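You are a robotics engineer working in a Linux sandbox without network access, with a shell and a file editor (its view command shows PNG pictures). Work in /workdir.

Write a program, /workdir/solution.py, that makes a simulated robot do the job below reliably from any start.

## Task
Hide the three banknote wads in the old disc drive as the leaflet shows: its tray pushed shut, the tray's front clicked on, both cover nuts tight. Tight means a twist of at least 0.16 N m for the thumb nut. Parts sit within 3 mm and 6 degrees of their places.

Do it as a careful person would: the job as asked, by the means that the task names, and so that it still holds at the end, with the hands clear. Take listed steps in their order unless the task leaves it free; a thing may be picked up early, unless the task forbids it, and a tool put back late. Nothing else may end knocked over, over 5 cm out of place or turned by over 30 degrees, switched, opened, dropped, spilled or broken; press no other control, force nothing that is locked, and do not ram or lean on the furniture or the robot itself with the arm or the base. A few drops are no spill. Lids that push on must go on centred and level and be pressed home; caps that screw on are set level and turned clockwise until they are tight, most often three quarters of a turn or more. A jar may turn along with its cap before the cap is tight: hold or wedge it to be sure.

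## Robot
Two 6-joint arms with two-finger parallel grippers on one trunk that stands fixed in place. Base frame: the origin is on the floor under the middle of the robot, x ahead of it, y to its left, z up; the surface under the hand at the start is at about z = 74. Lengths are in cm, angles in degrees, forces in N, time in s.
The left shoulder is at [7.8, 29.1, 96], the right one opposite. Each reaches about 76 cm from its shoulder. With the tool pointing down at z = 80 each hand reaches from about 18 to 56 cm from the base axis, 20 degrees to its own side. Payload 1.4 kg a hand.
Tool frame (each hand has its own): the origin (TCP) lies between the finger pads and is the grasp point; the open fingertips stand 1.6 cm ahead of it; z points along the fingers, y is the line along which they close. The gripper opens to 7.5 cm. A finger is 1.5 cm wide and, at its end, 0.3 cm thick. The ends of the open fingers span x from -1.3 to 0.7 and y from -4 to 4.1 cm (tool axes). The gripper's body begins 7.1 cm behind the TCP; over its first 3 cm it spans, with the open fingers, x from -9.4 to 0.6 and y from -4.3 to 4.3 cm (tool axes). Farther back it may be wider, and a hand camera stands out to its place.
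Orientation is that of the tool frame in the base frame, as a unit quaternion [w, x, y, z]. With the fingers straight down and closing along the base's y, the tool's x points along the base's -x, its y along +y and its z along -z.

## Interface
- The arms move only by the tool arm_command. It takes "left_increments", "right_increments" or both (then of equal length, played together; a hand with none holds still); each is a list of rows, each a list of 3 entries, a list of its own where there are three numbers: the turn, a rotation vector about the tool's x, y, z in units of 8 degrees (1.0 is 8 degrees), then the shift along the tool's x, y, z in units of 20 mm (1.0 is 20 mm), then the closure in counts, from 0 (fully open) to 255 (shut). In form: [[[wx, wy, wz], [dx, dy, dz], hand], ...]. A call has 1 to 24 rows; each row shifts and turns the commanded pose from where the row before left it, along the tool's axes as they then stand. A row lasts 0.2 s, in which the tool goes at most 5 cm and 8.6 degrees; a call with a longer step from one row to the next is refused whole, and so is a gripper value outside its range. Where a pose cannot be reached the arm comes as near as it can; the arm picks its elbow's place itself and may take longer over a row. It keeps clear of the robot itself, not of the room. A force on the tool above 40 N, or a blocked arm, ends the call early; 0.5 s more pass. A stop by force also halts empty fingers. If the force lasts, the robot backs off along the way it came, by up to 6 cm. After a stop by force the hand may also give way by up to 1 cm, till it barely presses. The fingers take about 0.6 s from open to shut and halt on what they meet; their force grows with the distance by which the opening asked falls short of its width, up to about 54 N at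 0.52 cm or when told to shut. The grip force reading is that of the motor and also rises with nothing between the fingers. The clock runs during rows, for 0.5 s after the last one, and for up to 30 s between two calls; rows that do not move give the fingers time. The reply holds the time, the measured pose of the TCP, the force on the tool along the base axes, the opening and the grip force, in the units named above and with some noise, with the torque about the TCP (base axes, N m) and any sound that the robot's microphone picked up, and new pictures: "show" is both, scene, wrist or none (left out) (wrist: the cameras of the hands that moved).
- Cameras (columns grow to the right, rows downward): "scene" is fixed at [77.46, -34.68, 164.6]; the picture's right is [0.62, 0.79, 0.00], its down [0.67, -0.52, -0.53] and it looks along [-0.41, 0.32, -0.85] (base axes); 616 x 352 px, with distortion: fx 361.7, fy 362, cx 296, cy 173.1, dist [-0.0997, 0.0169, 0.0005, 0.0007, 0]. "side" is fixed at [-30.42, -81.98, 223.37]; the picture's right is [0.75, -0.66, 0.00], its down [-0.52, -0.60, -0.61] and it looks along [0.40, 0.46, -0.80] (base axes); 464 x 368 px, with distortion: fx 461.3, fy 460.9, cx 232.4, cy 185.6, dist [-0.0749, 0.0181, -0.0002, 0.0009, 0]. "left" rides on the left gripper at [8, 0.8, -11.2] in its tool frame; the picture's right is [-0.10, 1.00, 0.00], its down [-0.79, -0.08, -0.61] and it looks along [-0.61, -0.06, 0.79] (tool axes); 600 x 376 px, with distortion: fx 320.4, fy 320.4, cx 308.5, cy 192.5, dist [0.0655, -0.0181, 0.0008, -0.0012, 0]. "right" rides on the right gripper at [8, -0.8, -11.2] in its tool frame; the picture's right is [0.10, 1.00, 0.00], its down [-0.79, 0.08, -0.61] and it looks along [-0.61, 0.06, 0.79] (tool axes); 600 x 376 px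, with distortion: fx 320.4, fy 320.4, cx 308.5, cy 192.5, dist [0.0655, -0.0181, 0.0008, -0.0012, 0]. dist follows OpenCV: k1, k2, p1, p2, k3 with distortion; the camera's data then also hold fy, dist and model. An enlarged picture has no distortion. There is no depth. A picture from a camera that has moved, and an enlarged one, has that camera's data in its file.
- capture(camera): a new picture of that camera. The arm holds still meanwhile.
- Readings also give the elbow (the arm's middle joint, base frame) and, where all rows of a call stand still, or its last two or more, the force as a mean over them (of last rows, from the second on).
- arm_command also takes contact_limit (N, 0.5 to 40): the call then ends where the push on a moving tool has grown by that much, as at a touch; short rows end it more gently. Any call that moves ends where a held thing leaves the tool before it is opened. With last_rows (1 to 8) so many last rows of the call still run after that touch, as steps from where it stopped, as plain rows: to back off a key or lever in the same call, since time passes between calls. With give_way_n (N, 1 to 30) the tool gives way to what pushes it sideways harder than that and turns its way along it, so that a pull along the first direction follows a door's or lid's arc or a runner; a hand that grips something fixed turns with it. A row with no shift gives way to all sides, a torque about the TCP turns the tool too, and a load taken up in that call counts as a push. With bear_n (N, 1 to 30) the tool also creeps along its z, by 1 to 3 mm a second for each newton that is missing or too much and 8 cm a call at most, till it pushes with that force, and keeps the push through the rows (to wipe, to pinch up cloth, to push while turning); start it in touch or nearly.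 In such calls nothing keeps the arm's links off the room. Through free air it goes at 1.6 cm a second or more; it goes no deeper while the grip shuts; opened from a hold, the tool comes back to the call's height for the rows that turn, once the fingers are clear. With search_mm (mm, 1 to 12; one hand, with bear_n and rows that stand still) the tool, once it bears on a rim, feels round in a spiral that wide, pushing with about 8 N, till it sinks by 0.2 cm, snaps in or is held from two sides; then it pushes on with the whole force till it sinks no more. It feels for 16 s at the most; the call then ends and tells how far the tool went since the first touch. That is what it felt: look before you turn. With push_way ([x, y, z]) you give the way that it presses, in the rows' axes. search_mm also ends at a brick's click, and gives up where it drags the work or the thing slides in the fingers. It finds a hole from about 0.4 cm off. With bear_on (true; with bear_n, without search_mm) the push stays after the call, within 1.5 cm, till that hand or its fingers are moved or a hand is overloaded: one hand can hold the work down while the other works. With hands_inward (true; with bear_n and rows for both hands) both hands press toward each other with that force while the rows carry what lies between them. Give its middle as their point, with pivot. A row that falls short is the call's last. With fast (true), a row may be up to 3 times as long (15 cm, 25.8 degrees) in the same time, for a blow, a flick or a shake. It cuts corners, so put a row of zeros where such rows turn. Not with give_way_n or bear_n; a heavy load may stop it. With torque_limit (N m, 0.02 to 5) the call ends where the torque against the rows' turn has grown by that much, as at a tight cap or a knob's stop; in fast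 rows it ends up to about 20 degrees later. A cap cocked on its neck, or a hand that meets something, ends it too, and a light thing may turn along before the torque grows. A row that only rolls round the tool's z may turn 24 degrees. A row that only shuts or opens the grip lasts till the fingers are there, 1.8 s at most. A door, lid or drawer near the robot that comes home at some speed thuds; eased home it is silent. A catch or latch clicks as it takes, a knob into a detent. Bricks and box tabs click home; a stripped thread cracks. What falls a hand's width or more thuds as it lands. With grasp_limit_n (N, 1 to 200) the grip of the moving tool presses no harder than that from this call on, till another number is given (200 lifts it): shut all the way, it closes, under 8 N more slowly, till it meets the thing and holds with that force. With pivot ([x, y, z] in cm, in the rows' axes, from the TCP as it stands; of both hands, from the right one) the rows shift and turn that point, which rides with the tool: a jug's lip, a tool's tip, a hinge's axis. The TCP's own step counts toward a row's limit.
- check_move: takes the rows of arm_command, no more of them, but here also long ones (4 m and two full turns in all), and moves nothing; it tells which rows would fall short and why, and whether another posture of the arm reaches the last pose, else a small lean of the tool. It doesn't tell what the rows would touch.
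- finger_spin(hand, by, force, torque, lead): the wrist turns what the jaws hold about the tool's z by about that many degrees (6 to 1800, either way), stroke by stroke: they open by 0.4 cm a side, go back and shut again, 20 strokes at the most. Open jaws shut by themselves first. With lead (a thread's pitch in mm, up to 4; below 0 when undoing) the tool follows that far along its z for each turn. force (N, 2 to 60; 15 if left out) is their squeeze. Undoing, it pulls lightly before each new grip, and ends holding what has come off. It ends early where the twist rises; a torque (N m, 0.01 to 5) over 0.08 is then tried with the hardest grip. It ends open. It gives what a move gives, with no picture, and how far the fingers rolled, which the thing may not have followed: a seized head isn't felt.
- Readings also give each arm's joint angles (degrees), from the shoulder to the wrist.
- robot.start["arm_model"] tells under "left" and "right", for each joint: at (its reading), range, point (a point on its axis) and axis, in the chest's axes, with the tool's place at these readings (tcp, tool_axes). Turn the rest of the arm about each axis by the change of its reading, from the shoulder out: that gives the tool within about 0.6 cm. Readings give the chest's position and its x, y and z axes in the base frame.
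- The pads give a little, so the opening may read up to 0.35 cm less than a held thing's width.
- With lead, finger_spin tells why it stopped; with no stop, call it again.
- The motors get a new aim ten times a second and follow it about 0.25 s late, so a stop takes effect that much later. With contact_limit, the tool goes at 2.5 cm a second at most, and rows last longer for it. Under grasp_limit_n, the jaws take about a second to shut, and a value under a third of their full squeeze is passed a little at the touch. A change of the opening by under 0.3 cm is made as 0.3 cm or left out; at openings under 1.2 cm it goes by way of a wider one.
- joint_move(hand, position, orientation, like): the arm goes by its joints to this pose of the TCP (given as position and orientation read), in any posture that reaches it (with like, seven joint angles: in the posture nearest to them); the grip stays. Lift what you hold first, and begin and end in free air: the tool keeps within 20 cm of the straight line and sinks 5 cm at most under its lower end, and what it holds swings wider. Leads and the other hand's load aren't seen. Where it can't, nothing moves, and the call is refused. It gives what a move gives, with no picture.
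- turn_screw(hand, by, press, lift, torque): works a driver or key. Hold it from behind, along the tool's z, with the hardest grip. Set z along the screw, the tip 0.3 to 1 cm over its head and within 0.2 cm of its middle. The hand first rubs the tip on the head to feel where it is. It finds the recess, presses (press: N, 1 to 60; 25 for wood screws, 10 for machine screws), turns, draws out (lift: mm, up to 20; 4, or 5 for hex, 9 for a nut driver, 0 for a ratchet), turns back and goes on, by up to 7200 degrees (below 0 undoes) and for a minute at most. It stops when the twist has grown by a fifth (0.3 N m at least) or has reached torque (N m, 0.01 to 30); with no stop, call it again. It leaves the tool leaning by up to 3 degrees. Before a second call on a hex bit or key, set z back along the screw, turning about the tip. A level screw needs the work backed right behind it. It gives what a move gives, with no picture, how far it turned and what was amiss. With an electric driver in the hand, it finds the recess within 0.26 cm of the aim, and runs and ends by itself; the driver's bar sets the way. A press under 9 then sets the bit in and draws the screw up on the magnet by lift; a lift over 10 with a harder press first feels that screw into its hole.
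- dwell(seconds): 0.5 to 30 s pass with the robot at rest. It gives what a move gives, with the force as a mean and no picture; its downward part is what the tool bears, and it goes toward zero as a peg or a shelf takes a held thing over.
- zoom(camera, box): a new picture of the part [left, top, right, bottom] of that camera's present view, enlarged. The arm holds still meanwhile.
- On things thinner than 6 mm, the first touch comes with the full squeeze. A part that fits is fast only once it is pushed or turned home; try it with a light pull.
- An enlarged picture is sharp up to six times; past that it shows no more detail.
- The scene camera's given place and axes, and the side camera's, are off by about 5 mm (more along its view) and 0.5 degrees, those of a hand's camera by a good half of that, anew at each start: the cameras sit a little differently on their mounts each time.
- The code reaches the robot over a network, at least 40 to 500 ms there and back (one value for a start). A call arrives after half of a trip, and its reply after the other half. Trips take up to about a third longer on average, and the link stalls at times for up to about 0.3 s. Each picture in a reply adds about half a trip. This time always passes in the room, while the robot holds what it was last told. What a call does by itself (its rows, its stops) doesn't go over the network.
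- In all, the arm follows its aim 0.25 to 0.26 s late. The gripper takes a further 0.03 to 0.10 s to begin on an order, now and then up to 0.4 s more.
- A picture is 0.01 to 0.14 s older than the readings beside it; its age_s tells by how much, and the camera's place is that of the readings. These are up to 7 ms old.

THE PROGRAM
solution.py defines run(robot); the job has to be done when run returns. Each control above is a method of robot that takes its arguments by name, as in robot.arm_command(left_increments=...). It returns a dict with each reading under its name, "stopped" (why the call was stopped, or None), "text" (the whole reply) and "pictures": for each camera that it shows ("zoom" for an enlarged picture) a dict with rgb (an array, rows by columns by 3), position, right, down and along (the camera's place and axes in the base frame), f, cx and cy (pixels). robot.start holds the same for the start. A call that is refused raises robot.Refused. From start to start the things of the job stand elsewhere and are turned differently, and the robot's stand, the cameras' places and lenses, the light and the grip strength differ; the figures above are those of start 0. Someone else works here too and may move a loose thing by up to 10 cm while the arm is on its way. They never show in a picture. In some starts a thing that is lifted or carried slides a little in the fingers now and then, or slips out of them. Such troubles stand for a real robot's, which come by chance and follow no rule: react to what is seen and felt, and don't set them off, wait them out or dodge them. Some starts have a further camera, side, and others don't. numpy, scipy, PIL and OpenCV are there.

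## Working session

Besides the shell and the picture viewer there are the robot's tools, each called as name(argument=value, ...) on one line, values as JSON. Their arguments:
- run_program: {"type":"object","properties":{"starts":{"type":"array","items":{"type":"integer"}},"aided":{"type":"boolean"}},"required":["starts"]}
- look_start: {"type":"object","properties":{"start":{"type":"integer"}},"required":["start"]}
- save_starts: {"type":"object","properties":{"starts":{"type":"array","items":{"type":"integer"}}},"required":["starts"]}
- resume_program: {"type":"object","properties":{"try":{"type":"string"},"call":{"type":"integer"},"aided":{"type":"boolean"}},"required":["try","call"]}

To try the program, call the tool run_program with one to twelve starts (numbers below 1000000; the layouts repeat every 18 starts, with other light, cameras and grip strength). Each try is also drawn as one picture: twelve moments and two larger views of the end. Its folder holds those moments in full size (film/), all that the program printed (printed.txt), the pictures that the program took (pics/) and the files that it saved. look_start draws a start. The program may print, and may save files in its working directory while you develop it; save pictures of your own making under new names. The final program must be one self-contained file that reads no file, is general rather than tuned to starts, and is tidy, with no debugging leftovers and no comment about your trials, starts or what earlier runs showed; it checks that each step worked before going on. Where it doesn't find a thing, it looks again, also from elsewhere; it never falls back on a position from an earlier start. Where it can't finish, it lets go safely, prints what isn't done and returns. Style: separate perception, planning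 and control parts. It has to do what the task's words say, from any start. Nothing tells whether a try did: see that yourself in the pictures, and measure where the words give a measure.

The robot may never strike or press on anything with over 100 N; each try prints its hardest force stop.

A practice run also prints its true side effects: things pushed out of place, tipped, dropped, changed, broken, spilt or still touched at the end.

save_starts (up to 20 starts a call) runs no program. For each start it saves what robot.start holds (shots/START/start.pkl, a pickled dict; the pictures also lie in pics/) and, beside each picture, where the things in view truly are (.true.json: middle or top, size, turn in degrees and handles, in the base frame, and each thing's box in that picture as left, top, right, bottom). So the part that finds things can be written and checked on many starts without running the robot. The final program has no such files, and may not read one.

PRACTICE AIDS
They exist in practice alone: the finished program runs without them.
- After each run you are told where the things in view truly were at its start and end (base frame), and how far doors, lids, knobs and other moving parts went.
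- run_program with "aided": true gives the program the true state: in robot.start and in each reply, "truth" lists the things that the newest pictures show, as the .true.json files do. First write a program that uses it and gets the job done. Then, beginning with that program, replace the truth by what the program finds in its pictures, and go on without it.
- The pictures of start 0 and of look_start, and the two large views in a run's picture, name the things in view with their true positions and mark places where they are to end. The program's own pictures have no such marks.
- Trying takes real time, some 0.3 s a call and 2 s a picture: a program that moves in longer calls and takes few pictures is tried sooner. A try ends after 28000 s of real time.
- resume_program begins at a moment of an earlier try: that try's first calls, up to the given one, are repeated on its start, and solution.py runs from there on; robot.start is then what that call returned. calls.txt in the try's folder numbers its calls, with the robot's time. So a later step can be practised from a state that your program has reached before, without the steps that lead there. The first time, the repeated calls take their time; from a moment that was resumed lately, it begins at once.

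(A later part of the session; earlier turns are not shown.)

```bash
cd /workdir && cat src/g_plan.py; cat exp/debug.py
```

```text
# ======================================================================================================================
# Planning
# ======================================================================================================================

COMFORT = np.array([10, 10, 35, 8, 10, 12, 8])
PITCHES, COVER_PITCHES = np.arange(-10, 51, 5), np.arange(-20, 46, 5)
BLINDING_PITCH = 35  # beyond this lean, a held cover hides the drive from the hand's camera
FIRST_TURN, TIGHT = -48, 0.16


def front_holds(rest, places):
    """Holds from above on the tray front as it lies in this way, at these places along it."""
    width, _, height = np.ptp(apply(rest, FRONT.corners), axis=0)
    return [(inverse(rest) @ flat_pose(0, y, height - 0.76, yaw), width) for y in places for yaw in (90, 270)]


def make_parts():
    """The loose parts in the leaflet's order."""
    def holds(height, widths, step=90):
        return [(flat_pose(0, 0, height, yaw), widths[yaw // 90 % len(widths)]) for yaw in range(0, 360, step)]

    on_stand = (pose((0, 0, STAND_HEIGHT)),)
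    on_handle = [(flat_pose(0, y, 1.6, yaw), 1.82) for y in (0, -2.6, 2.6) for yaw in (90, 270)]
    return [*(Part("thick wad", THICK_WAD, pose((0, y, 0.22)), holds(0.2, (5.08, 6.48)), 15, [(0, 0, 2.2), (0, 0, 0.85)])
              for y in POCKETS),
            Part("circuit card", CARD, pose((0, -0.6, 1.46)), holds(0.35, (2.8,), 30), 25,
                 [(0, 0.3, 2.8), (0, 0.25, 1.0), (0, 0, 0.95)], on_stand),
            Part("slim wad", SLIM_WAD, pose((0, TRAY_MIDDLE, 3.0)), holds(0.12, (5.08, 6.48)), 15,
                 [(0, 0, 2.0), (0, 0, 0.6)], on_stand),
            Part("tray front", FRONT, flat_pose(0, -10.66, 3.4, -90), front_holds(UPRIGHT, (0,)), 25,
                 [(0, -0.4, 2.3), (0, -0.25, 0.8), (0, 0, 0.75)], (UPRIGHT, FACE_UP, FACE_DOWN, UPSIDE_DOWN), 360),
            Part("cover", COVER, pose((0, 0.15, 2.96)), on_handle, 50, [(-6, 0, 3.2), (0, 0, 3.0), (0, 0, 1.5)], symmetry=360),
            *(Part("thumb nut", NUT, pose((x, y, 4.38)), holds(0.35, (2.3,), 30), 60, [(0, 0, 2.2), (0, 0, 1.25)], symmetry=0)
              for x, y in STUDS)]


def pitched(pitch):
    """The tool leaning by pitch toward +x, with the pads' middle over the origin and its lowest point at height 0."""
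    R = turn(y=-pitch) @ DOWN
    lowest = (finger_points(0, 1, FINGER_SECTIONS[:1, 0]) @ R.T)[:, 2].min()
    return pose((-(R @ PAD_MIDDLE)[0], 0, -lowest), R)


def strain(arm, tools):
    """A cost for each tool pose that grows toward the arm's limits, the trunk, the other arm and barred postures."""
    shape, tools = np.shape(tools)[:-2], np.reshape(tools, (-1, 4, 4))
    joints = arm.filter.joints(tools)
    room = np.c_[arm.kinematics.room(joints), 3 * room_from_trunk(arm.kinematics.forward(joints))]
    cost = (np.maximum(0, 1 - room / COMFORT) ** 2).sum(-1) * 4 + np.where(room.min(-1) < 2, np.inf, 0)
    cost += sum(5 * np.exp(-((joints - posture) ** 2).sum(-1) / 25 ** 2) for posture in arm.barred)
    across = -np.sign(arm.kinematics.points[0, 1]) * apply(inverse(arm.filter.base), tools[:, :3, 3])[:, 1]
    return (cost + (np.maximum(0, across - 8) / 6) ** 2).reshape(shape)


class Grasp:
    """A way for one arm to hold a part: the tool's pose in the part and the width between the pads."""

    def __init__(self, arm, frame, width, pitch):
        self.arm, self.frame, self.width, self.pitch = arm, frame, width, pitch
        self.tool = frame @ pitched(pitch)
        self.cost = (pitch / 28) ** 2 + 0.3 * (width > 6) + 0.3 * abs(frame[1, 3])
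        self.wide, self.loose = min(WIDEST, width + 1.5), min(WIDEST, width + 0.8)

    def fits(self, opening):
        return abs(opening + 0.1 - self.width) < 0.4

    def is_free(self, scene, part, place, opening):
        """Whether the gripper has room with the part at this place; its tips may come near the floor."""
        points = apply(place @ self.tool, gripper_points(opening))
        low = points[:, 2] < points[:, 2].min() + 0.7
        return scene.clearance(points[low], part) > -0.05 and scene.clearance(points[~low], part) > 0.25

    def gets_round(self, scene, part, place):
        """Whether the fingers have room to go round the part at this place, if need be opened less wide."""
        if not self.is_free(scene, part, place, self.wide):
            self.wide = self.loose
        return self.is_free(scene, part, place, self.wide)


class Planner:
    """Chooses grasps, resting places, viewpoints and routes."""

    def __init__(self, arms, scene):
        self.arms, self.scene = arms, scene

    def grasps(self, holds, pitches=PITCHES):
        return [Grasp(arm, frame, width, pitch) for arm in self.arms for frame, width in holds for pitch in pitches]

    def grasps_on(self, part):
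        if part.shape is not COVER:
            return self.grasps(part.holds)
        grasps = self.grasps(part.holds, COVER_PITCHES)
        for grasp in grasps:
            grasp.cost += 3 * (grasp.pitch > BLINDING_PITCH)
        return grasps

    def costs(self, grasps, places):
        """What each grasp costs with the part at each of these places."""
        costs = np.tile([grasp.cost for grasp in grasps], (len(places), 1))
        for arm in self.arms:
            own = [k for k, grasp in enumerate(grasps) if grasp.arm is arm]
            tools = np.array(places)[:, None] @ np.array([grasps[k].tool for k in own]).reshape(-1, 4, 4)
            costs[:, own] += strain(arm, tools) + np.where(np.isinf(strain(arm, raised(tools, 6))), np.inf, 0)
        return costs

    def leg(self, part, grasps, start, ends, lift=0.0, twist=0.0, onward=0.0):
        """The cheapest way to carry a part from start to one of ends in one grasp: cost, grasp and end.

        The fingers let go lift above the end, after a twist about the vertical. A held part needs no start.
        onward is what each end costs afterwards.
        """
        stations = [ends, np.array(ends) @ flat_pose(0, 0, 0, twist)] + [[start]] * (start is not None)
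        costs = sum(self.costs(grasps, places) for places in stations) / 2 + np.reshape(onward, (-1, 1))
        for end, k in zip(*np.unravel_index(np.argsort(costs, axis=None), costs.shape)):
            grasp = grasps[k]
            if np.isinf(costs[end, k]):
                break
            if ((start is None or grasp.gets_round(self.scene, part, start))
                    and grasp.is_free(self.scene, part, raised(ends[end], lift), grasp.loose)):
                return costs[end, k], grasp, ends[end]
        return np.inf, None, None

    def bare_places(self, part, yaws):
        """Some hundreds of places, all over the board, where the part could lie with room round it."""
        margin, step = (1.2, 1) if part.shape is COVER else (2.0, 2)
        cells = grid(np.arange(-30.0, 30), np.arange(-55.0, 55))
        bare = (abs(self.scene.surface(cells, part)) < 0.05).reshape(60, 110)
        half = abs(part.shape.corners).max(0)
        footprint = grid(*(np.linspace(-r, r, int(2 * r) + 2) for r in half[:2] + margin), [0])
        places = []
        for x, y, yaw in grid(np.arange(-15.0, 9, step), np.arange(-39.0, 34, step), yaws):
            row, column = np.round(apply(flat_pose(x + 30, y + 55, 0, yaw), footprint)[:, :2]).astype(int).T
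            if bare[row.clip(0, 59), column.clip(0, 109)].all():
                places.append(flat_pose(x, y, 0, yaw))
        return [places[k] for k in np.random.default_rng(0).permutation(len(places))[:300]]

    def transfer(self, part):
        """The next carry toward a part's goal: a grasp, and the goal or a place on the board to change the grasp."""
        grasps, goals = self.grasps_on(part), part.goals(yaw_of(part.pose))
        ending = self.ending(part)
        cost, grasp, place = self.leg(part, grasps, part.pose, goals, *ending)
        if cost > 3:
            rest = pose((0, 0, -part.shape.corners[:, 2].min()))
            stops = [stop @ rest for stop in self.bare_places(part, range(0, 360, 30) if part.symmetry else (0,))]
            there = self.costs(grasps, stops) / 2 if stops else np.zeros((0, len(grasps)))
            totals = 2 + ((there + self.costs(grasps, [part.pose]) / 2).min(1)
                          + (there + self.costs(grasps, goals).min(0)).min(1))
            for k in np.argsort(totals)[:8]:
                if totals[k] < cost:
                    first, second = self.leg(part, grasps, part.pose, [stops[k]]), self.leg(part, grasps, stops[k], goals, *ending)
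                    if first[1] is not None and second[0] + 1 < cost:
                        return first[1], stops[k], False
        return grasp, place, True

    @staticmethod
    def still_suits(part, place):
        """Whether a held part, as it has come to sit in the fingers, can still be put at this place."""
        meant, actual = strain(part.holder, raised(place, 1) @ np.array([part.grasp.tool, inverse(part.pose)]))
        return actual < meant + 0.8 and not part.is_unsure()

    def goal_in_hand(self, part):
        """The goal that a held part can be taken to in its present grasp, or None."""
        goals = [goal for goal in part.goals(yaw_of(part.holder.tool @ part.pose)) if self.still_suits(part, goal)]
        if tilt_of(part.grasp.frame) > 45 or not goals:
            return None
        cost, _, goal = self.leg(part, [part.grasp], None, goals, *self.ending(part))
        return goal if cost < 10 else None

    def place_aside(self, part):
        """A place on the board where a held part can be laid down, if need be the one it came from."""
        rest = pose(R=part.rest_at(inverse(part.grasp.frame))[:3, :3])
        rest = raised(rest, -apply(rest, part.shape.corners)[:, 2].min())
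        places = [place @ rest for place in self.bare_places(part, range(0, 360, 30))] or [part.origin]
        grasps = self.grasps_on(part)
        onward = (self.costs(grasps, places) / 2 + self.costs(grasps, part.goals()).min(0)).min(1)
        return self.leg(part, [part.grasp], None, places, onward=np.minimum(onward, 8))[2]

    @staticmethod
    def ending(part):
        return 0.4 * (part.shape is FRONT), FIRST_TURN * (part.shape is NUT)

    def poke(self, places, headings):
        """The best way to touch these places, one after the other, with shut fingers."""
        grasps = self.grasps([(flat_pose(0, 0, 0, heading), 0.0) for heading in headings])
        return grasps[self.costs(grasps, places).sum(0).argmin()]

    def turn_over(self, front):
        """How to give the lying front a quarter turn: two hands' grasps, and its place in the air as it changes hands.

        Where it lies too awkwardly for that, only a grasp to lay it elsewhere is returned.
        """
        def costs(grasps):
            tools = in_base[:, None] @ np.array([grasp.tool for grasp in grasps])
            outward = -tools[..., 1, 2] * [np.sign(grasp.arm.kinematics.points[0, 1]) for grasp in grasps]
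            return np.where((outward > 0.35) & (tools[..., 2, 2] < -0.45), self.costs(grasps, places), np.inf)

        rest, pitches = front.rest_at(front.pose), np.arange(-10, 31, 10)
        gives = [grasp for grasp in self.grasps(front_holds(rest, (-5.3, 5.3)), pitches)
                 if grasp.gets_round(self.scene, front, front.pose)]
        takes = self.grasps(front_holds(FACE_UP if rest is UPSIDE_DOWN else UPRIGHT, (0,)), pitches)
        in_base = np.array([flat_pose(x, y, 87, yaw) @ pose(R=turn(y=tilt) @ rest[:3, :3]) for x, y, yaw, tilt
                            in grid((28, 34, 40), (-6, 0, 6), np.arange(0, 360, 15), (-52, -38, 38, 52))])
        places = self.arms[0].filter.base @ in_base
        if gives:
            totals = (costs(gives) + self.costs(gives, [front.pose]))[:, :, None] + costs(takes)[:, None]
            for row, k, m in zip(*np.unravel_index(np.argsort(totals, axis=None)[:3000], totals.shape)):
                if np.isfinite(totals[row, k, m]) and self.can_meet((gives[k], takes[m]), places[row]):
                    return gives[k], takes[m], places[row]
        grasps = self.grasps(front_holds(rest, (0, -2.7, 2.7, -5.3, 5.3)))
        return self.leg(front, grasps, front.pose, [raised(front.pose, 5)])[1], None, None

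    def can_meet(self, grasps, place):
        """Whether two hands have room to come at a part in this place, and to draw back from it."""
        first, second = (apply(place @ grasp.tool, gripper_points(grasp.wide + 1)) for grasp in grasps)
        return (grasps[0].arm is not grasps[1].arm and np.linalg.norm(first[:, None] - second, axis=2).min() > 2
                and all(strain(grasp.arm, place @ grasp.tool @ pose((0, 0, -10))) < 4 for grasp in grasps)
                and self.scene.clearance(np.vstack([first, second])) > 1.9)

    def stroke(self, nut):
        """A grasp on a nut that stands on its stud, the heading to start from and how far to turn in one go."""
        grasps, headings = self.grasps(nut.holds[:1]), np.arange(180, -181, -10)
        places = [nut.goal @ flat_pose(0, 0, 0, heading) for heading in headings]
        costs = self.costs(grasps, places)
        for row, k in zip(*np.nonzero(np.isfinite(costs))):
            if not grasps[k].is_free(self.scene, nut, places[row], grasps[k].wide):
                costs[row, k] = np.inf
        cost, first, count, k = min((costs[first:first + count + 1, k].max() + 20 / count, first, count, k)
                                    for first in range(len(headings) - 3) for k in range(len(grasps))
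                                    for count in range(3, min(16, len(headings) - first)))
        return (grasps[k], headings[first], 10 * count) if np.isfinite(cost) else (None, None, None)

    def viewpoint(self, points, eye, arms=None):
        """An arm and a tool pose with its camera at eye, from which these points are seen clear of the fingers."""
        angles = grid(np.arange(-165, 180, 15), np.arange(-20, 51, 7), (-24, -12, 0, 12, 24))
        tools = np.array([pose(eye, turn(z=yaw) @ turn(y=-pitch) @ turn(x=roll) @ DOWN) @ pose(-CAMERA_PLACE)
                          for yaw, pitch, roll in angles])
        x, y, z = np.moveaxis((np.array(points) - eye) @ tools[:, :3, :3], -1, 0)
        ahead, aside = np.degrees(np.arctan2(-x, z)), np.degrees(np.arctan2(y, np.hypot(x, z)))
        hidden = (np.maximum(0, abs(ahead - 21) - 9) / 3) ** 2 + (np.maximum(0, abs(aside) - 28) / 4) ** 2
        costs = hidden.mean(1) + ((angles[:, 1:] / 35) ** 2).sum(1)
        options = [(cost, arm, tool) for arm in arms or self.arms for cost, tool in zip(costs + strain(arm, tools), tools)]
        for cost, arm, tool in sorted(options, key=lambda option: option[0]):
            if cost < 15 and self.scene.clearance(apply(tool, gripper_points(WIDEST))) > 1.5:
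                return arm, tool
        return None, None

    def route(self, arm, target, load=None):
        """Tool poses to target that keep the gripper and its load above all that stands between."""
        points = gripper_points(arm.opening)
        if load is not None:
            points = np.vstack([points, load.body().corners()])
        start = arm.tool
        sweep = np.vstack([apply(tool, points)[:, :2] for tool in (start, target)])
        height = max(body.corners()[:, 2].max() for body in self.scene.near(sweep, 4, load) + [Body(COVER)]) + 1.5

        def clear(tool):
            return raised(tool, max(0.0, height - apply(tool, points)[:, 2].min()))

        for _ in range(5):
            first, last = arm.filter.joints(np.array([clear(start), clear(target)]))
            across = [clear(arm.filter.tool(joints)) for joints in np.linspace(first, last, int(abs(last - first).max() / 4) + 2)]
            if room_from_trunk(arm.kinematics.forward(arm.filter.joints(np.array(across)))).min() > 0.6:
                break
            height += 2.5
        return line(start, across[0]) + across[1:] + line(across[-1], target)


import pickle as _pickle, traceback as _tb, base64 as _b64, time as _time
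np.set_printoptions(suppress=True, precision=2, linewidth=200)
LOG, _D = [], {'depth': 0, 'rec': None, 'job': None, 'base': 0, 'check': {}}
class _Recorder:
    def __init__(self, robot): self._r = robot; self.start = robot.start; self.Refused = robot.Refused; self.calls = []
    def __getattr__(self, name):
        def call(**kw):
            r = getattr(self._r, name)(**kw); self.calls.append((name, kw, r))
            if r.get('stopped'): _say('STOPPED', r['stopped'])
            if r.get('heard'): _say('SOUND', r.get('heard')); _print(_n(), r.get('heard'))
            if 'out of reach' in r['text']: _say('SHORT', [l for l in r['text'].split('\n') if 'out of reach' in l])
            return r
        return call
def _n(): return _D['base'] + len(_D['rec'].calls)
_LOGF = open('log.txt', 'w'); _print = print
def print(*a):
    _print(*a, file=_LOGF); _LOGF.flush()
    if not str(a[0]).startswith('====='): _print(_n(), *[str(x)[-700:] for x in a])
def _say(*a): _print('%4d' % _n(), '  ' * _D['depth'], *a, file=_LOGF)
def _fmt(x):
    if isinstance(x, Part): return x.name
    if isinstance(x, Arm): return x.name
    if isinstance(x, Grasp): return f'<{x.arm.name} p{x.pitch} h{yaw_of(x.tool):.0f} w{x.width}>'
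    if isinstance(x, np.ndarray) and x.shape == (4, 4): return f'[{x[0,3]:.2f} {x[1,3]:.2f} {x[2,3]:.2f} y{yaw_of(x):.1f} t{tilt_of(x):.1f}]'
    if isinstance(x, (float, np.floating)): return f'{x:.2f}'
    if isinstance(x, (tuple, list)): return '(' + ' '.join(map(_fmt, x[:6 if len(x) < 9 else 1])) + ')'
    if isinstance(x, np.ndarray) and x.size > 12: return '..'
    if isinstance(x, np.ndarray): return str(x).replace('\n', '')
    if isinstance(x, (View, Scene)): return type(x).__name__
    return str(x)
def _trace(cls, name, before=True, extra=None):
    f = getattr(cls, name, None) if cls else globals().get(name)
    if f is None: return
    def g(*a, **k):
        args = ' '.join(_fmt(x) for x in (a[1:] if cls else a)); n0 = _n()
        if before: _say(name, args)
        _D['depth'] += 1
        try: r = f(*a, **k)
        finally: _D['depth'] -= 1
        if not before or r is not None: _say(name, '' if before else args, '->', _fmt(r), f'({_n() - n0})', extra(*a) if extra else '')
        return r
    if cls: setattr(cls, name, g)
    else: globals()[name] = g
for _name in [k for k, v in vars(Job).items() if callable(v) and not isinstance(v, staticmethod) and k not in ('__init__', 'steps', 'look', 'load', 'travel', 'park', 'spot', 'persist', 'view_round')]: _trace(Job, _name)
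_off = lambda arm, T, *a: offset_between(arm.tool, T)
for _name in ('settle', 'lower', 'push'): _trace(Arm, _name, False, _off)
_trace(Arm, 'is_tied', False); _trace(Arm, 'wring', False, lambda arm, p, *a: 'twist %.2f' % arm.twist_about(p)); _trace(Arm, 'turn_against', False, lambda arm, *a: 'twist %.2f' % arm.twist_about(apply(arm.tool, PAD_MIDDLE)))
_trace(Arm, 'shut', False, lambda arm, *a: (arm.opening, arm.reply[arm.name + '_grip_force']))
_trace(Planner, 'transfer', False); _trace(Planner, 'turn_over', False); _trace(Planner, 'place_aside', False); _trace(Planner, 'stroke', False); _trace(None, 'find', False, lambda v, p, *a: (_fmt(p.pose), p.tone)); _trace(None, 'find_tray', False); _trace(None, 'find_in_air', False)
_look = Eye.look
_note = Eye._note
def _note2(self, part, body):
    _note(self, part, body)
    if body.seen: _D['notes'].append((self.scene.parts.index(part), body.pose, body.held, body.match, body.seen))
Eye._note = _note2
def _look2(self, picture):
    _D['notes'] = []; before = self.arm.tool; ok = _look(self, picture); v = self.view
    txt = ' '.join(f"{self.scene.parts[i].name.split()[-1]}{'*' * h}:{m:.2f}/{s:.0f}" + (_fmt(v.carrier @ T if h else T) if h or self.scene.parts[i] is _D.get('part') else '') for i, T, h, m, s in _D['notes'])
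    _say('look', self.arm.name, f'{self.match:.2f}' + '' if ok else 'FAILED %.2f' % self.match, offset_between(before, v.carrier), txt)
    LOG.append(dict(n=_n(), k=len(_D['rec'].calls) - 1, arm=self.arm.name, carrier=v.carrier, mount=self.mount, opening=self.arm.opening, notes=_D['notes'], tray=self.scene.tray_out, ok=ok, joints=self.arm.joints, aim=self.arm.aim))
    return ok
Eye.look = _look2
_pick = Job.pick
def _pick2(self, part, *a): _D['part'] = part; return _pick(self, part, *a)
Job.pick = _pick2
_send = Arm.send
def _send2(self, aims, *a, **k):
    r = _send(self, aims, *a, **k); _D.setdefault('path', []).append((_n(), self.name, self.tool, self.joints, self.aim, self.opening)); return r
Arm.send = _send2
def _state(job):
    return dict(n=_n(), start=_D['start'], world=job.world, parked=[a.name for a in job.parked], tray=job.scene.tray_out, stands=[b.pose for b in job.scene.stands],
                arms=[dict(f=(a.filter.state, a.filter.doubt, a.filter.last), mount=job.eyes[a].mount, v={k: v for k, v in vars(a).items() if k not in ('robot', 'kinematics', 'filter', 'reply')}) for a in job.arms],
                parts=[{k: getattr(p, k) for k in ('pose', 'origin', 'doubt', 'tone', 'seen', 'missed', 'inspected', 'stayed')} for p in job.scene.parts])
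_init, _steps = Job.__init__, Job.steps
def _init2(self, robot):
    S = globals().get('RESUME')
    if S is None:
        _D['start'] = {k: v for k, v in dict(robot.start).items() if k not in ('pictures', 'text', 'truth')}
        return _init(self, robot)
    S = _pickle.loads(_b64.b64decode(S)); _D['base'] = S['n']; robot.start = _D['start'] = S['start']; _D['skip'] = S['step']
    self.scene = Scene(make_parts()); self.world = S['world']; self.scene.tray_out = S['tray']; self.robot = robot
    self.arms = [Arm(robot, n, self.world) for n in ('left', 'right')]; self.eyes = {}
    for a, s in zip(self.arms, S['arms']):
        a.filter.state, a.filter.doubt, a.filter.last = s['f']; vars(a).update(s['v']); a.aim = a.aim - vars(a).pop('bias', 0)
        e = self.eyes[a] = Eye.__new__(Eye); e.other = self.arms[a is self.arms[0]]; e.arm, e.scene, e.mount, e.view, e.match = a, self.scene, s['mount'], None, 0.0
    for p, s in zip(self.scene.parts, S['parts']): vars(p).update(s)
    self.scene.stands = [Body(sh, T) for sh, T in zip((p.stand().shape for p in self.scene.parts[2:4]), S['stands'])] if S['stands'] else []
    self.lost = False; self.fixed_cameras = ['scene']; self.planner = Planner(self.arms, self.scene); self.parked = {a for a in self.arms if a.name in S['parked']}
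def _steps2(self):
    def wrapped(k, name, f):
        def g():
            _D['check'].setdefault(k, dict(_state(self), step=k)); print('=====', k, name, 'call', _n(), 'cpu %.0f' % _time.process_time()); f()
        return name, g
    return [wrapped(k, *s) for k, s in enumerate(_steps(self)) if _D.get('skip', 0) <= k <= globals().get('LAST', 99) and k not in globals().get('SKIP', ())]
Job.__init__, Job.steps = _init2, _steps2
_persist = Job.persist
def _persist2(self, step):
    try: return _persist(self, step)
    except Unfinished: raise
    except Exception: print(_tb.format_exc()); raise
Job.persist = _persist2
_inner_run = run
def run(robot):
    rec = _D['rec'] = _Recorder(robot)
    try: _inner_run(rec)
    except Exception: print(_tb.format_exc())
    print('end', _n(), 'cpu %.0f' % _time.process_time(), 'MB', __import__('resource').getrusage(0).ru_maxrss // 1024)
    _pickle.dump(dict(start=dict(robot.start), calls=rec.calls, log=LOG, check=_D['check'], path=_D.get('path'), base=_D['base']), open('rec.pkl', 'wb'))
```

```bash
cd /workdir && for s in 102 103 104 105 106 107 108 109 110 111 112 113; do echo "== $s"; grep -E "Starting over|Stopped|STOPPED|SOUND|^end" runs/042_start$s/log.txt | cut -c1-200; done
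```

```text
== 102
 378        SOUND snap
 919        STOPPED stopped in row 13 (right hand): the torque grew by the amount asked; the commanded pose is now the measured one
1159        STOPPED stopped in row 12 (left hand): the torque grew by the amount asked; the commanded pose is now the measured one
end 1188 cpu 108 MB 308
== 103
 371        SOUND snap
 584        STOPPED stopped in row 6 (left hand): the torque grew by the amount asked; the commanded pose is now the measured one
 832        STOPPED stopped in row 10 (left hand): the torque grew by the amount asked; the commanded pose is now the measured one
end 856 cpu 104 MB 284
== 104
 403        SOUND snap
 647        STOPPED stopped in row 8 (left hand): the torque grew by the amount asked; the commanded pose is now the measured one
Starting over: the thumb nut has slid in the fingers
1002        STOPPED stopped in row 10 (left hand): the torque grew by the amount asked; the commanded pose is now the measured one
end 1027 cpu 118 MB 379
== 105
Starting over: the hand does not get where it should be
 471        SOUND snap
 701        STOPPED stopped in row 7 (left hand): the torque grew by the amount asked; the commanded pose is now the measured one
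 733        STOPPED stopped in row 2 (left hand): the torque grew by the amount asked; the commanded pose is now the measured one
 942        STOPPED stopped in row 18 (left hand): the torque grew by the amount asked; the commanded pose is now the measured one
end 965 cpu 105 MB 298
== 106
 360        SOUND snap
 603        STOPPED stopped in row 24 (left hand): the torque grew by the amount asked; the commanded pose is now the measured one
 884        STOPPED stopped in row 17 (left hand): the torque grew by the amount asked; the commanded pose is now the measured one
end 911 cpu 109 MB 281
== 107
 364        SOUND snap
Starting over: the drive is not seen where it should be
Starting over: the thumb nut has slid in the fingers
 738        STOPPED stopped in row 23 (right hand): the torque grew by the amount asked; the commanded pose is now the measured one
Starting over: the thumb nut has slid in the fingers
1138        STOPPED stopped in row 5 (right hand): the torque grew by the amount asked; the commanded pose is now the measured one
end 1169 cpu 146 MB 392
== 108
 282          STOPPED stopped in row 4 (left hand): the held thing left the tool; the commanded pose is now the measured one
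Starting over: stopped in row 4 (left hand): the held thing left the tool; the commanded pose is now the measured one
 371        SOUND snap
 389        STOPPED stopped in row 7 (left hand): the held thing left the tool; the commanded pose is now the measured one
Starting over: stopped in row 7 (left hand): the held thing left the tool; the commanded pose is now the measured one
 601        STOPPED stopped in row 11 (left hand): the torque grew by the amount asked; the commanded pose is now the measured one
 806        STOPPED stopped in row 18 (left hand): the torque grew by the amount asked; the commanded pose is now the measured one
end 829 cpu 116 MB 285
== 109
 113        STOPPED stopped in row 5 (right hand): the held thing left the tool; the commanded pose is now the measured one
Starting over: stopped in row 5 (right hand): the held thing left the tool; the commanded pose is now the measured one
 373        SOUND snap
 595        STOPPED stopped in row 16 (right hand): the torque grew by the amount asked; the commanded pose is now the measured one
 820        STOPPED stopped in row 16 (left hand): the torque grew by the amount asked; the commanded pose is now the measured one
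 852        STOPPED stopped in row 2 (left hand): the torque grew by the amount asked; the commanded pose is now the measured one
end 872 cpu 116 MB 288
== 110
 357        SOUND snap
 451        STOPPED stopped in row 13 (right hand): the held thing left the tool; the commanded pose is now the measured one
Starting over: stopped in row 13 (right hand): the held thing left the tool; the commanded pose is now the measured one
 625        STOPPED stopped in row 10 (left hand): the torque grew by the amount asked; the commanded pose is now the measured one
Starting over: the hand does not get where it should be
 722        STOPPED stopped in row 5 (left hand): the held thing left the tool; the commanded pose is now the measured one
Starting over: stopped in row 5 (left hand): the held thing left the tool; the commanded pose is now the measured one
 742        STOPPED stopped in row 5 (left hand): the held thing left the tool; the commanded pose is now the measured one
Starting over: stopped in row 5 (left hand): the held thing left the tool; the commanded pose is now the measured one
1125        STOPPED stopped in row 18 (left hand): the torque grew by the amount asked; the commanded pose is now the measured one
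end 1148 cpu 124 MB 405
== 111
 278        SOUND snap
 548        STOPPED stopped in row 9 (left hand): the torque grew by the amount asked; the commanded pose is now the measured one
 580        STOPPED stopped in row 3 (left hand): the torque grew by the amount asked; the commanded pose is now the measured one
 783        STOPPED stopped in row 23 (left hand): the torque grew by the amount asked; the commanded pose is now the measured one
end 802 cpu 126 MB 278
== 112
 317        SOUND snap
 555        STOPPED stopped in row 19 (left hand): the torque grew by the amount asked; the commanded pose is now the measured one
 780        STOPPED stopped in row 13 (left hand): the torque grew by the amount asked; the commanded pose is now the measured one
 811        STOPPED stopped in row 2 (left hand): the torque grew by the amount asked; the commanded pose is now the measured one
end 833 cpu 98 MB 275
== 113
Starting over: the hand does not get where it should be
 424        STOPPED stopped in row 1 (left hand): the held thing left the tool; the commanded pose is now the measured one
Starting over: stopped in row 1 (left hand): the held thing left the tool; the commanded pose is now the measured one
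 722        SOUND snap
Starting over: the hand does not get where it should be
1039        STOPPED stopped in row 8 (left hand): the torque grew by the amount asked; the commanded pose is now the measured one
Starting over: the thumb nut has slid in the fingers
1408        STOPPED stopped in row 3 (left hand): the torque grew by the amount asked; the commanded pose is now the measured one
1445        STOPPED stopped in row 7 (left hand): the torque grew by the amount asked; the commanded pose is now the measured one
1481        STOPPED stopped in row 2 (left hand): the torque grew by the amount asked; the commanded pose is now the measured one
end 1507 cpu 151 MB 406
```

```bash
cd /workdir && cat src/d_track.py src/e_filter.py
```

```text
# ======================================================================================================================
# Perception
# ======================================================================================================================

FIXED = spread(1e-3, 1e-3)


class Body:
    """A shape with a pose, in the world or (when held) in the hand. With a spread, a fit may move it."""

    def __init__(self, shape, place=None, spread=None, held=False):
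        self.shape, self.spread, self.held = shape, spread, held
        self.pose = np.eye(4) if place is None else place
        self.match, self.seen, self.doubt = 0.0, 0.0, spread

    @property
    def evidence(self):
        return (self.match - 0.45) * self.seen

    def corners(self):
        return apply(self.pose, self.shape.corners)

    def edges(self, view, scene):
        """The outline points that the view should show, with the colour step expected across each."""
        to_camera = view.to_camera(self)
        points, strides, outs = self.shape.outline(inverse(to_camera)[:3, 3])
        local = apply(to_camera, points)
        shown = (local[:, 2] > 3) & view.shows(view.pixels(local))
        local, points, strides, outs = local[shown], points[shown], strides[shown], outs[shown]
        rays = unit(local)
        across = unit(np.cross(rays, strides @ to_camera[:3, :3].T))
        across *= np.sign((across * (outs @ to_camera[:3, :3].T)).sum(1, keepdims=True))
        probes = [rays + across * offset / view.focal[0] for offset in (-0.01, -1.3, 1.3)]
        depth, colour = view.cast(scene, unit(np.vstack(probes)), self)
        on_edge, inside, outside = colour.reshape(3, -1, 3)
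        contrast = (outside - inside) / (outside + inside + 30)
        keep = abs(depth[:len(rays)] + view.FAVOUR - np.linalg.norm(local, axis=1)) < 0.12
        keep &= (np.linalg.norm(contrast, axis=1) > 0.13) & (abs(on_edge - inside).sum(1) < 1)
        grey = contrast.mean(1, keepdims=True)
        hue = np.linalg.norm(contrast - grey, axis=1, keepdims=True)
        coloured = hue > 0.7 * abs(grey)
        contrast = unit(np.stack([contrast - 0.85 * grey * coloured, contrast - grey * (~coloured & (hue > 0.13))], 1))
        if self.shape is NUT:
            contrast[np.isfinite(view.cast([self], unit(probes[2]))[0])] = unit(np.outer(SIDES[::-1], np.ones(3)))
        return Edges(self, points[keep], strides[keep], outs[keep], contrast[keep])


class Fingers(Body):
    """The two dark fingers, as the camera of their own hand sees them."""

    def __init__(self, opening, spread):
        super().__init__(None, None, spread, held=True)
        self.opening = opening

    def edges(self, view, scene):
        points, strides, outs = [], [], []
        for side in SIDES:
            outline = (FINGER_OUTLINE + (0, self.opening / 2, 0)) * (1, side, 1)
            for start, end in zip(outline, outline[1:]):
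                count = max(1, int(np.linalg.norm(end - start) / 0.2))
                for share in (np.arange(count) + 0.5) / count:
                    points.append(start + (end - start) * share)
                    strides.append((end - start) / count * 2)
                    outs.append(side * unit(np.cross(points[-1] - view.mount[:3, 3], end - start)))
        return Edges(self, np.array(points), np.array(strides), np.array(outs), unit(np.ones((len(points), 2, 3))))


class View:
    """One picture, freed of distortion, and the pose of what carries the camera."""

    FAVOUR = 0.15

    def __init__(self, picture, carrier, mount=None):
        self.focal = np.array([picture["f"], picture.get("fy", picture["f"])])
        self.centre = np.array([picture["cx"], picture["cy"]])
        self.rgb = picture["rgb"].astype(np.float32)
        self.usable = np.ones(self.rgb.shape[:2], np.uint8)
        if picture.get("dist") is not None:
            lens = np.array([[self.focal[0], 0, self.centre[0]], [0, self.focal[1], self.centre[1]], [0, 0, 1]])
            source = cv2.initUndistortRectifyMap(lens, np.array(picture["dist"]), None, lens,
                                                 self.usable.shape[::-1], cv2.CV_32FC1)
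            self.rgb = cv2.remap(self.rgb, *source, cv2.INTER_CUBIC, borderMode=cv2.BORDER_REPLICATE)
            self.usable = cv2.erode(cv2.remap(self.usable, *source, cv2.INTER_NEAREST), np.ones((5, 5)))
        self.smooth = cv2.GaussianBlur(np.maximum(self.rgb, 0), (0, 0), 0.7)
        self.carrier, self.mount = carrier, np.eye(4) if mount is None else mount
        self.doubt, self.maps, self.smaller = None, None, {}

    @property
    def camera(self):
        return self.carrier @ self.mount

    def reduced(self, factor):
        """The same view with fewer pixels."""
        if factor <= 1:
            return self
        if factor not in self.smaller:
            height, width = np.array(self.usable.shape) // factor
            rgb, usable = (cv2.resize(image[:height * factor, :width * factor], (width, height),
                                      interpolation=cv2.INTER_AREA) for image in (self.rgb, self.usable))
            (f, fy), (cx, cy) = self.focal / factor, (self.centre + 0.5) / factor - 0.5
            self.smaller[factor] = View({"rgb": rgb, "f": f, "fy": fy, "cx": cx, "cy": cy}, self.carrier, self.mount)
            self.smaller[factor].usable = usable
        self.smaller[factor].carrier = self.carrier
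        return self.smaller[factor]

    def pixels(self, local):
        return np.clip(local[..., :2] / np.maximum(local[..., 2:], 1e-3), -3, 3) * self.focal + self.centre

    def to_camera(self, body):
        return inverse(self.mount if body.held else self.camera) @ body.pose

    def sample(self, pixels):
        return cv2.remap(self.smooth, pixels.astype(np.float32), None, cv2.INTER_LINEAR)

    def shows(self, pixels):
        column, row = np.round(pixels[..., 0]).astype(int), np.round(pixels[..., 1]).astype(int)
        height, width = self.usable.shape
        inside = (column > 1) & (column < width - 2) & (row > 1) & (row < height - 2)
        return inside & (self.usable[row * inside, column * inside] > 0)

    def share_shown(self, body):
        return self.shows(self.pixels(apply(self.to_camera(body), body.shape.points))).mean()

    def hull(self, local, margin=0.0):
        """A mask of the hull of these points (camera axes)."""
        mask, local = np.zeros_like(self.usable), local[local[:, 2] > 0.3]
        if len(local) > 2:
            outline = cv2.convexHull(np.round(self.pixels(local)).astype(np.int32))
            cv2.fillConvexPoly(mask, outline, 1)
            cv2.polylines(mask, [outline], True, 1, max(1, int(2 * margin * self.focal[0] / 320)))
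        return mask

    def likeness(self, earlier, body):
        """How well the fine detail on a held body agrees with that in an earlier view of the same camera."""
        mask = self.hull(apply(self.to_camera(body), body.shape.points)) & self.usable & earlier.usable
        mask = cv2.erode(mask, np.ones((9, 9))) > 0
        now, before = (unit((cv2.GaussianBlur(image, (0, 0), 0.8) - cv2.GaussianBlur(image, (0, 0), 2.0))[mask].ravel())
                       for image in (np.log(self.smooth + 8), np.log(earlier.smooth + 8)))
        return now @ before

    def hide(self, local, margin):
        self.usable[self.hull(local, margin) > 0] = 0

    def hide_fingers(self, to_camera, opening, margin):
        for side, k in itertools.product(SIDES, range(len(FINGER_SECTIONS) - 1)):
            self.hide(apply(to_camera, finger_points(opening, side, FINGER_SECTIONS[k:k + 2, 0])), margin)

    def hide_gripper(self, opening):
        self.hide_fingers(inverse(self.mount), opening, 2.5)
        self.hide(apply(inverse(self.mount), grid((-9.4, 0.6), (-9, 9), (-5.8, -12))), 2.5)

    def hide_other_hand(self, tool, opening):
        self.hide_fingers(inverse(self.camera) @ tool, opening, 8)
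        self.hide(apply(inverse(self.camera) @ tool, grid(np.linspace(-9.4, 0.6, 5), (-5, 0, 5), np.linspace(-6, -30, 7))), 8)

    def cast(self, bodies, rays, favoured=None):
        """Depth and colour along each ray. A favoured body shows even where it has sunk a little into another."""
        depth, colour = np.full(len(rays), np.inf), np.tile(np.array(TABLE, float), (len(rays), 1))
        for body in bodies:
            back = inverse(self.to_camera(body))
            distance, found = body.shape.cast(back[:3, 3], rays @ back[:3, :3].T)
            distance = distance - self.FAVOUR * (body is favoured)
            nearer = distance < depth
            depth[nearer], colour[nearer] = distance[nearer], found[nearer]
        return depth, colour

    def colours(self, body, points, scene):
        """The colours at these points of a body, and which of the points can be seen."""
        local = apply(self.to_camera(body), points)
        pixels = self.pixels(local)
        free = self.cast(scene, unit(local))[0] > np.linalg.norm(local, axis=1) - 0.15
        return self.sample(pixels[None])[0], self.shows(pixels) & free

    def scan(self, edges, shifts):
        """How well the edges fit, at a coarse scale, after each of these shifts (camera axes)."""
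        self.maps = self.maps or EdgeMaps(self)
        total, weights = np.zeros(len(shifts), np.float32), 5.0
        for e in edges:
            _, normals, weight = e.in_picture(self)
            for k, point in enumerate(apply(self.to_camera(e.body), e.points)):
                total += self.maps.strength(self.pixels(point + shifts), normals[k], e.contrast[k, 0]) * weight[k]
            weights += weight.sum()
        return total / weights


class EdgeMaps:
    """For each direction and colour step, how strong an edge lies near each place of a view."""

    CELL, UNSEEN = 3, 0.08

    def __init__(self, view):
        self.usable, self.maps = view.usable > 0, {}
        level = cv2.blur(view.smooth, (7, 7)) + 15
        self.slopes = [cv2.Sobel(view.smooth, cv2.CV_32F, *way) / 4 / level for way in ((1, 0), (0, 1))]

    def strength(self, pixels, normal, contrast):
        key = (round(np.arctan2(normal[1], normal[0]) * 8 / np.pi) % 16, *np.round(contrast * 2.2))
        if key not in self.maps:
            gx, gy = (cv2.transform(slope, np.float32([unit(np.array(key[1:]))])) for slope in self.slopes)
            c, s = np.float32([np.cos(key[0] * np.pi / 8), np.sin(key[0] * np.pi / 8)])
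            strength = np.maximum(gx * c + gy * s - 1.5 * abs(gy * c - gx * s) - 0.03, 0)
            strength = np.where(self.usable, strength / (strength + 0.12), np.float32(self.UNSEEN))
            strength = cv2.blur(cv2.dilate(strength, np.ones((self.CELL, self.CELL))), (self.CELL, self.CELL))
            self.maps[key] = np.pad(strength[1::self.CELL, 1::self.CELL], 1, constant_values=self.UNSEEN)
        coarse = self.maps[key]
        cells = np.clip((pixels + 0.5) / self.CELL + 1, 0, np.subtract(coarse.shape[::-1], 1)).astype(int)
        return coarse[cells[:, 1], cells[:, 0]]


class Edges:
    """Outline points of a body, each with the stride to the next, the way out and the colour step that way.

    Two steps are given for each, since shade and the gleam of metal may turn the brightness round.
    """

    def __init__(self, body, points, strides, outs, contrast):
        self.body, self.points, self.strides, self.outs, self.contrast = body, points, strides, outs, contrast

    def thinned(self, count):
        keep = slice(None, None, len(self.points) // count + 1)
        return Edges(self.body, self.points[keep], self.strides[keep] * keep.step, self.outs[keep], self.contrast[keep])

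    def in_picture(self, view):
        """Pixels, outward normals and weights of the points."""
        to_camera = view.to_camera(self.body)
        pixels = view.pixels(apply(to_camera, self.points))
        along = (view.pixels(apply(to_camera, self.points + self.strides * 0.1)) - pixels) * 10
        normals = unit(along[:, ::-1] * (1, -1))
        out = view.pixels(apply(to_camera, self.points + self.outs * 0.01)) - pixels
        normals *= np.where((out * normals).sum(1, keepdims=True) < 0, -1, 1)
        return pixels, normals, np.minimum(1.0, np.linalg.norm(along, axis=1) / 6)

    def search(self, view, reach):
        """Finds the edge across each point. Returns the found pixels, the normals and a weight for each."""
        pixels, normals, weights = self.in_picture(view)
        if not len(pixels):
            return pixels, normals, weights
        span = np.arange(-int(2 * reach) - 3, int(2 * reach) + 4)
        line = pixels[:, None] + normals[:, None] * span[:, None]
        sideways = normals[:, None, ::-1] * (1.2, -1.2)
        profile = sum(view.sample(line + sideways * k) for k in (-1, 0, 1)) / 3
        level = cv2.blur(profile, (9, 1), borderType=cv2.BORDER_REPLICATE)[:, 1:-1] + 15
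        slope = (profile[:, 2:] - profile[:, :-2]) * view.shows(line)[:, 1:-1, None]
        sharp = (slope @ self.contrast.transpose(0, 2, 1)).max(2)
        strength = (slope / level @ self.contrast.transpose(0, 2, 1)).max(2)[:, 1:-1]
        left, middle, right = sharp[:, :-2], sharp[:, 1:-1], sharp[:, 2:]
        peak = (middle >= left) & (middle > right) & (strength > 0.05) & (middle > 4)
        score = peak * strength / (strength * peak + 0.25) * np.exp(-0.5 * (span[2:-2] / reach) ** 2)
        best = (np.arange(len(pixels)), score.argmax(1))
        offset = span[2:-2][best[1]] + (right - left)[best] / np.maximum(2 * (2 * middle - left - right)[best], 1e-6)
        found = peak[best] * np.minimum(1.0, strength[best] / 0.2)
        return pixels + normals * (offset * peak[best])[:, None], normals, weights * found


def track(view, bodies, carrier_spread, reaches=(8, 5, 3, 2, 1.5), others=(), expected=None):
    """Fits the camera's carrier and all movable bodies to the edges in a view; others only hide things.

    expected holds the poses that the spreads refer to, carrier first, if the fit is to begin elsewhere.
    """
    scene = [body for body in (*bodies, *others) if body.shape is not None]
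    movable = [body for body in bodies if body.spread is not None]
    expected = expected or [view.carrier] + [body.pose for body in movable]
    weights = [np.linalg.inv(s) for s in [carrier_spread] + [body.spread for body in movable]]
    size = 6 * len(expected)
    for number, reach in enumerate(reaches):
        if number % 2 == 0:
            edges = [body.edges(view, scene) for body in bodies]
        found = [e.search(view, reach) for e in edges]
        for softness in (1.0, 0.6, 0.4):
            H, g = np.zeros((size, size)), np.zeros(size)
            for k, now in enumerate([view.carrier] + [body.pose for body in movable]):
                H[6 * k:6 * k + 6, 6 * k:6 * k + 6] = weights[k]
                g[6 * k:6 * k + 6] = weights[k] @ twist_between(now, expected[k])
            for e, (targets, normals, weight) in zip(edges, found):
                to_camera = view.to_camera(e.body)
                local = apply(to_camera, e.points)
                miss = ((targets - view.pixels(local)) * normals).sum(1)
                pull = normals * view.focal / local[:, 2:]
                pull = np.c_[pull, -(pull * local[:, :2]).sum(1) / local[:, 2]]
                in_camera = np.c_[pull, np.radians(np.cross(local, pull))]
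                J = np.zeros((len(miss), size))
                if not e.body.held:
                    J[:, :6] = -in_camera @ adjoint(inverse(view.mount))
                if e.body.spread is not None:
                    k = 6 * movable.index(e.body) + 6
                    J[:, k:k + 6] = in_camera @ adjoint(to_camera)
                weight = weight / (1 + (miss / (reach * softness)) ** 2) ** 2 / (1.0 + 0.4 * reach) ** 2
                H += J.T @ (J * weight[:, None])
                g += J.T @ (miss * weight)
            step = np.linalg.solve(H, g)
            view.carrier = moved(view.carrier, step[:6])
            for k, body in enumerate(movable, 1):
                body.pose = moved(body.pose, step[6 * k:6 * k + 6])
    doubt = np.linalg.inv(H)
    view.doubt = doubt[:6, :6]
    for k, body in enumerate(movable, 1):
        body.doubt = doubt[6 * k:6 * k + 6, 6 * k:6 * k + 6]
    for e, (targets, normals, weight) in zip(edges, found):
        pixels, _, full = e.in_picture(view)
        close = np.exp(-0.5 * (((targets - pixels) * normals).sum(1) / (0.6 + view.focal[0] / 800)) ** 2)
        e.body.seen = full.sum()
        e.body.match = (weight * close).sum() / (full.sum() + 2)
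    return overall_match(bodies)


def overall_match(bodies):
    return sum(body.match * body.seen for body in bodies) / (sum(body.seen for body in bodies) + 5)


def peaks(scores, places, count, apart):
    """Indices of the best scores whose places lie apart from each other."""
    found, scores = [], np.array(scores, float)
    while len(found) < count and scores.max() > 0:
        found.append(scores.argmax())
        scores[np.linalg.norm(places - places[found[-1]], axis=1) < apart] = 0
    return found


def register(view, bodies, carrier_spread, reach, turns, others=(), heights=(-0.6, 0.6), coarse=1, tries=4):
    """Like track, for a camera whose pose is only roughly known: searches over turns and shifts first."""
    prior, places = view.carrier, [body.pose for body in bodies]
    expected = [prior] + [body.pose for body in bodies if body.spread is not None]
    small = view.reduced(coarse)
    edges = [body.edges(small, [*bodies, *others]) for body in bodies]
    points = np.vstack([apply(e.body.pose, e.points) for e in edges])
    if len(points) < 10:
        return 0.0
    middle = np.median(points, axis=0)
    step = 3 * np.linalg.norm(middle - view.camera[:3, 3]) / small.focal[0]
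    shifts = grid(steps(reach, step), steps(reach, step), heights)
    guesses = []
    for angle in turns:
        small.carrier = pose(middle, turn(z=angle)) @ pose(-middle) @ prior
        scores = small.scan(edges, -shifts @ small.camera[:3, :3])
        guesses += [(scores[k], shifted(small.carrier, shifts[k])) for k in peaks(scores, shifts[:, :2], 2, 2.5 * step)]

    def fit(on, guess, reaches):
        on.carrier = guess
        for body, place in zip(bodies, places):
            body.pose = place
        return track(on, bodies, carrier_spread, reaches, others, expected), on.carrier

    fits = [fit(small, guess, (7, 5, 3, 2)) for _, guess in sorted(guesses, key=lambda g: -g[0])[:tries]]
    return fit(view, max(fits, key=lambda f: f[0])[1], (5, 3, 2, 1.5))[0]


def camera_pose(picture):
    axes = np.c_[picture["right"], picture["down"], picture["along"]]
    return pose(picture["position"], Rotation.from_matrix(axes).as_matrix())


def find_mount(picture, mount, opening):
    """The camera's true place on the hand, from where it sees the fingers, and how well they match."""
    view = View(picture, np.eye(4), mount)
    fingers = Fingers(opening, spread(0.5, 0.35))
    shifts = grid(steps(1.1, 0.1), steps(1.1, 0.1), steps(1.4, 0.2))
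    scores = view.scan([fingers.edges(view, [])], shifts)
    fits = []
    for k in peaks(scores, shifts, 3, 0.35):
        fingers.pose = pose(mount[:3, :3] @ shifts[k])
        match = track(view, [fingers], spread(1, 1), (5, 3, 2, 1.5), expected=[view.carrier, np.eye(4)])
        fits.append((inverse(fingers.pose) @ mount, match))
    return max(fits, key=lambda f: f[1])


class PoseFilter:
    """Learns from the pictures where a hand truly is, given what its motors read.

    The state holds the base's place in the world, a twist at the tool, and for each joint an offset, a gain,
    a sag under weight, a play, and a leftover that is forgotten as the arm moves on.
    """

    SPREAD = np.concatenate([(1.2, 1.2, 0.2, 0.1, 0.1, 1.0), (0.08, 0.08, 0.08, 0.25, 0.25, 0.25),
                             (1.5, 2, 2, 2.5, 2.5, 2.5), [0.7] * 6, (0.01, 0.15, 0.25, 0.5, 0.5, 0.5),
                             [0.12] * 6, (0.12, 0.12, 0.15, 0.25, 0.25, 0.25)])
    USUAL = np.array([0.0, 45, 80, 50, 90, 0])
    MEMORY = 40.0
    NOISE = spread(0.015, 0.06)

    def __init__(self, kinematics, base):
        self.kinematics, self.base = kinematics, base
        self.state, self.doubt = np.zeros(len(self.SPREAD)), np.diag(self.SPREAD ** 2)
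        self.last = self.USUAL

    def _terms(self, joints, lean):
        kept = np.exp(-np.linalg.norm(joints - self.last, axis=-1, keepdims=True) / self.MEMORY)
        terms = (1.0, (joints - self.USUAL) / 57, self.kinematics.weight_torques(joints), lean, kept)
        return np.stack(np.broadcast_arrays(*terms), -2)

    def _errors(self, joints, lean):
        return (self._terms(joints, lean) * self.state[12:].reshape(-1, 6)).sum(-2)

    def tool(self, joints, lean=0.0):
        """The tool's true pose in the world. lean tells which way each joint last moved."""
        in_base = self.kinematics.forward(joints + self._errors(joints, lean))
        return moved(self.base, self.state[:6]) @ in_base @ moved(np.eye(4), self.state[6:12])

    def joints(self, tool, lean=0.0):
        """The readings at which the tool truly has this pose."""
        in_base = inverse(moved(self.base, self.state[:6])) @ tool @ inverse(moved(np.eye(4), self.state[6:12]))
        true = self.kinematics.solve(in_base)
        return true - self._errors(true - self._errors(true, lean), lean)

    def expect(self, joints, lean):
        """Moves the filter on to this posture. Returns the tool's pose and its covariance."""
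        kept = np.r_[np.ones(len(self.state) - 6), self._terms(joints, lean)[-1]]
        self.state = self.state * kept
        self.doubt = self.doubt * np.outer(kept, kept) + np.diag((1 - kept ** 2) * self.SPREAD ** 2)
        self.last = joints
        true = joints + self._errors(joints, lean)
        J = self.kinematics.jacobian(true)
        self.H = np.hstack([adjoint(inverse(self.kinematics.forward(true))), np.eye(6),
                            *(J * term for term in self._terms(joints, lean))])
        self.expected = self.tool(joints, lean), self.H @ self.doubt @ self.H.T + self.NOISE
        return self.expected

    def follow_board(self, motion, shift, yaw):
        """Takes in that the world has moved by about this much."""
        self.base = inverse(motion) @ self.base
        self.doubt[:6, :6] += spread((shift, shift, 0), (0, 0, yaw))

    def learn(self, tool, doubt):
        """Takes in the pose and covariance that a picture made of the expected ones."""
        expected, prior = self.expected
        gain = self.doubt @ self.H.T @ np.linalg.inv(prior)
        self.state = self.state + gain @ twist_between(expected, tool)
        self.doubt = self.doubt - gain @ (prior - doubt) @ gain.T
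```

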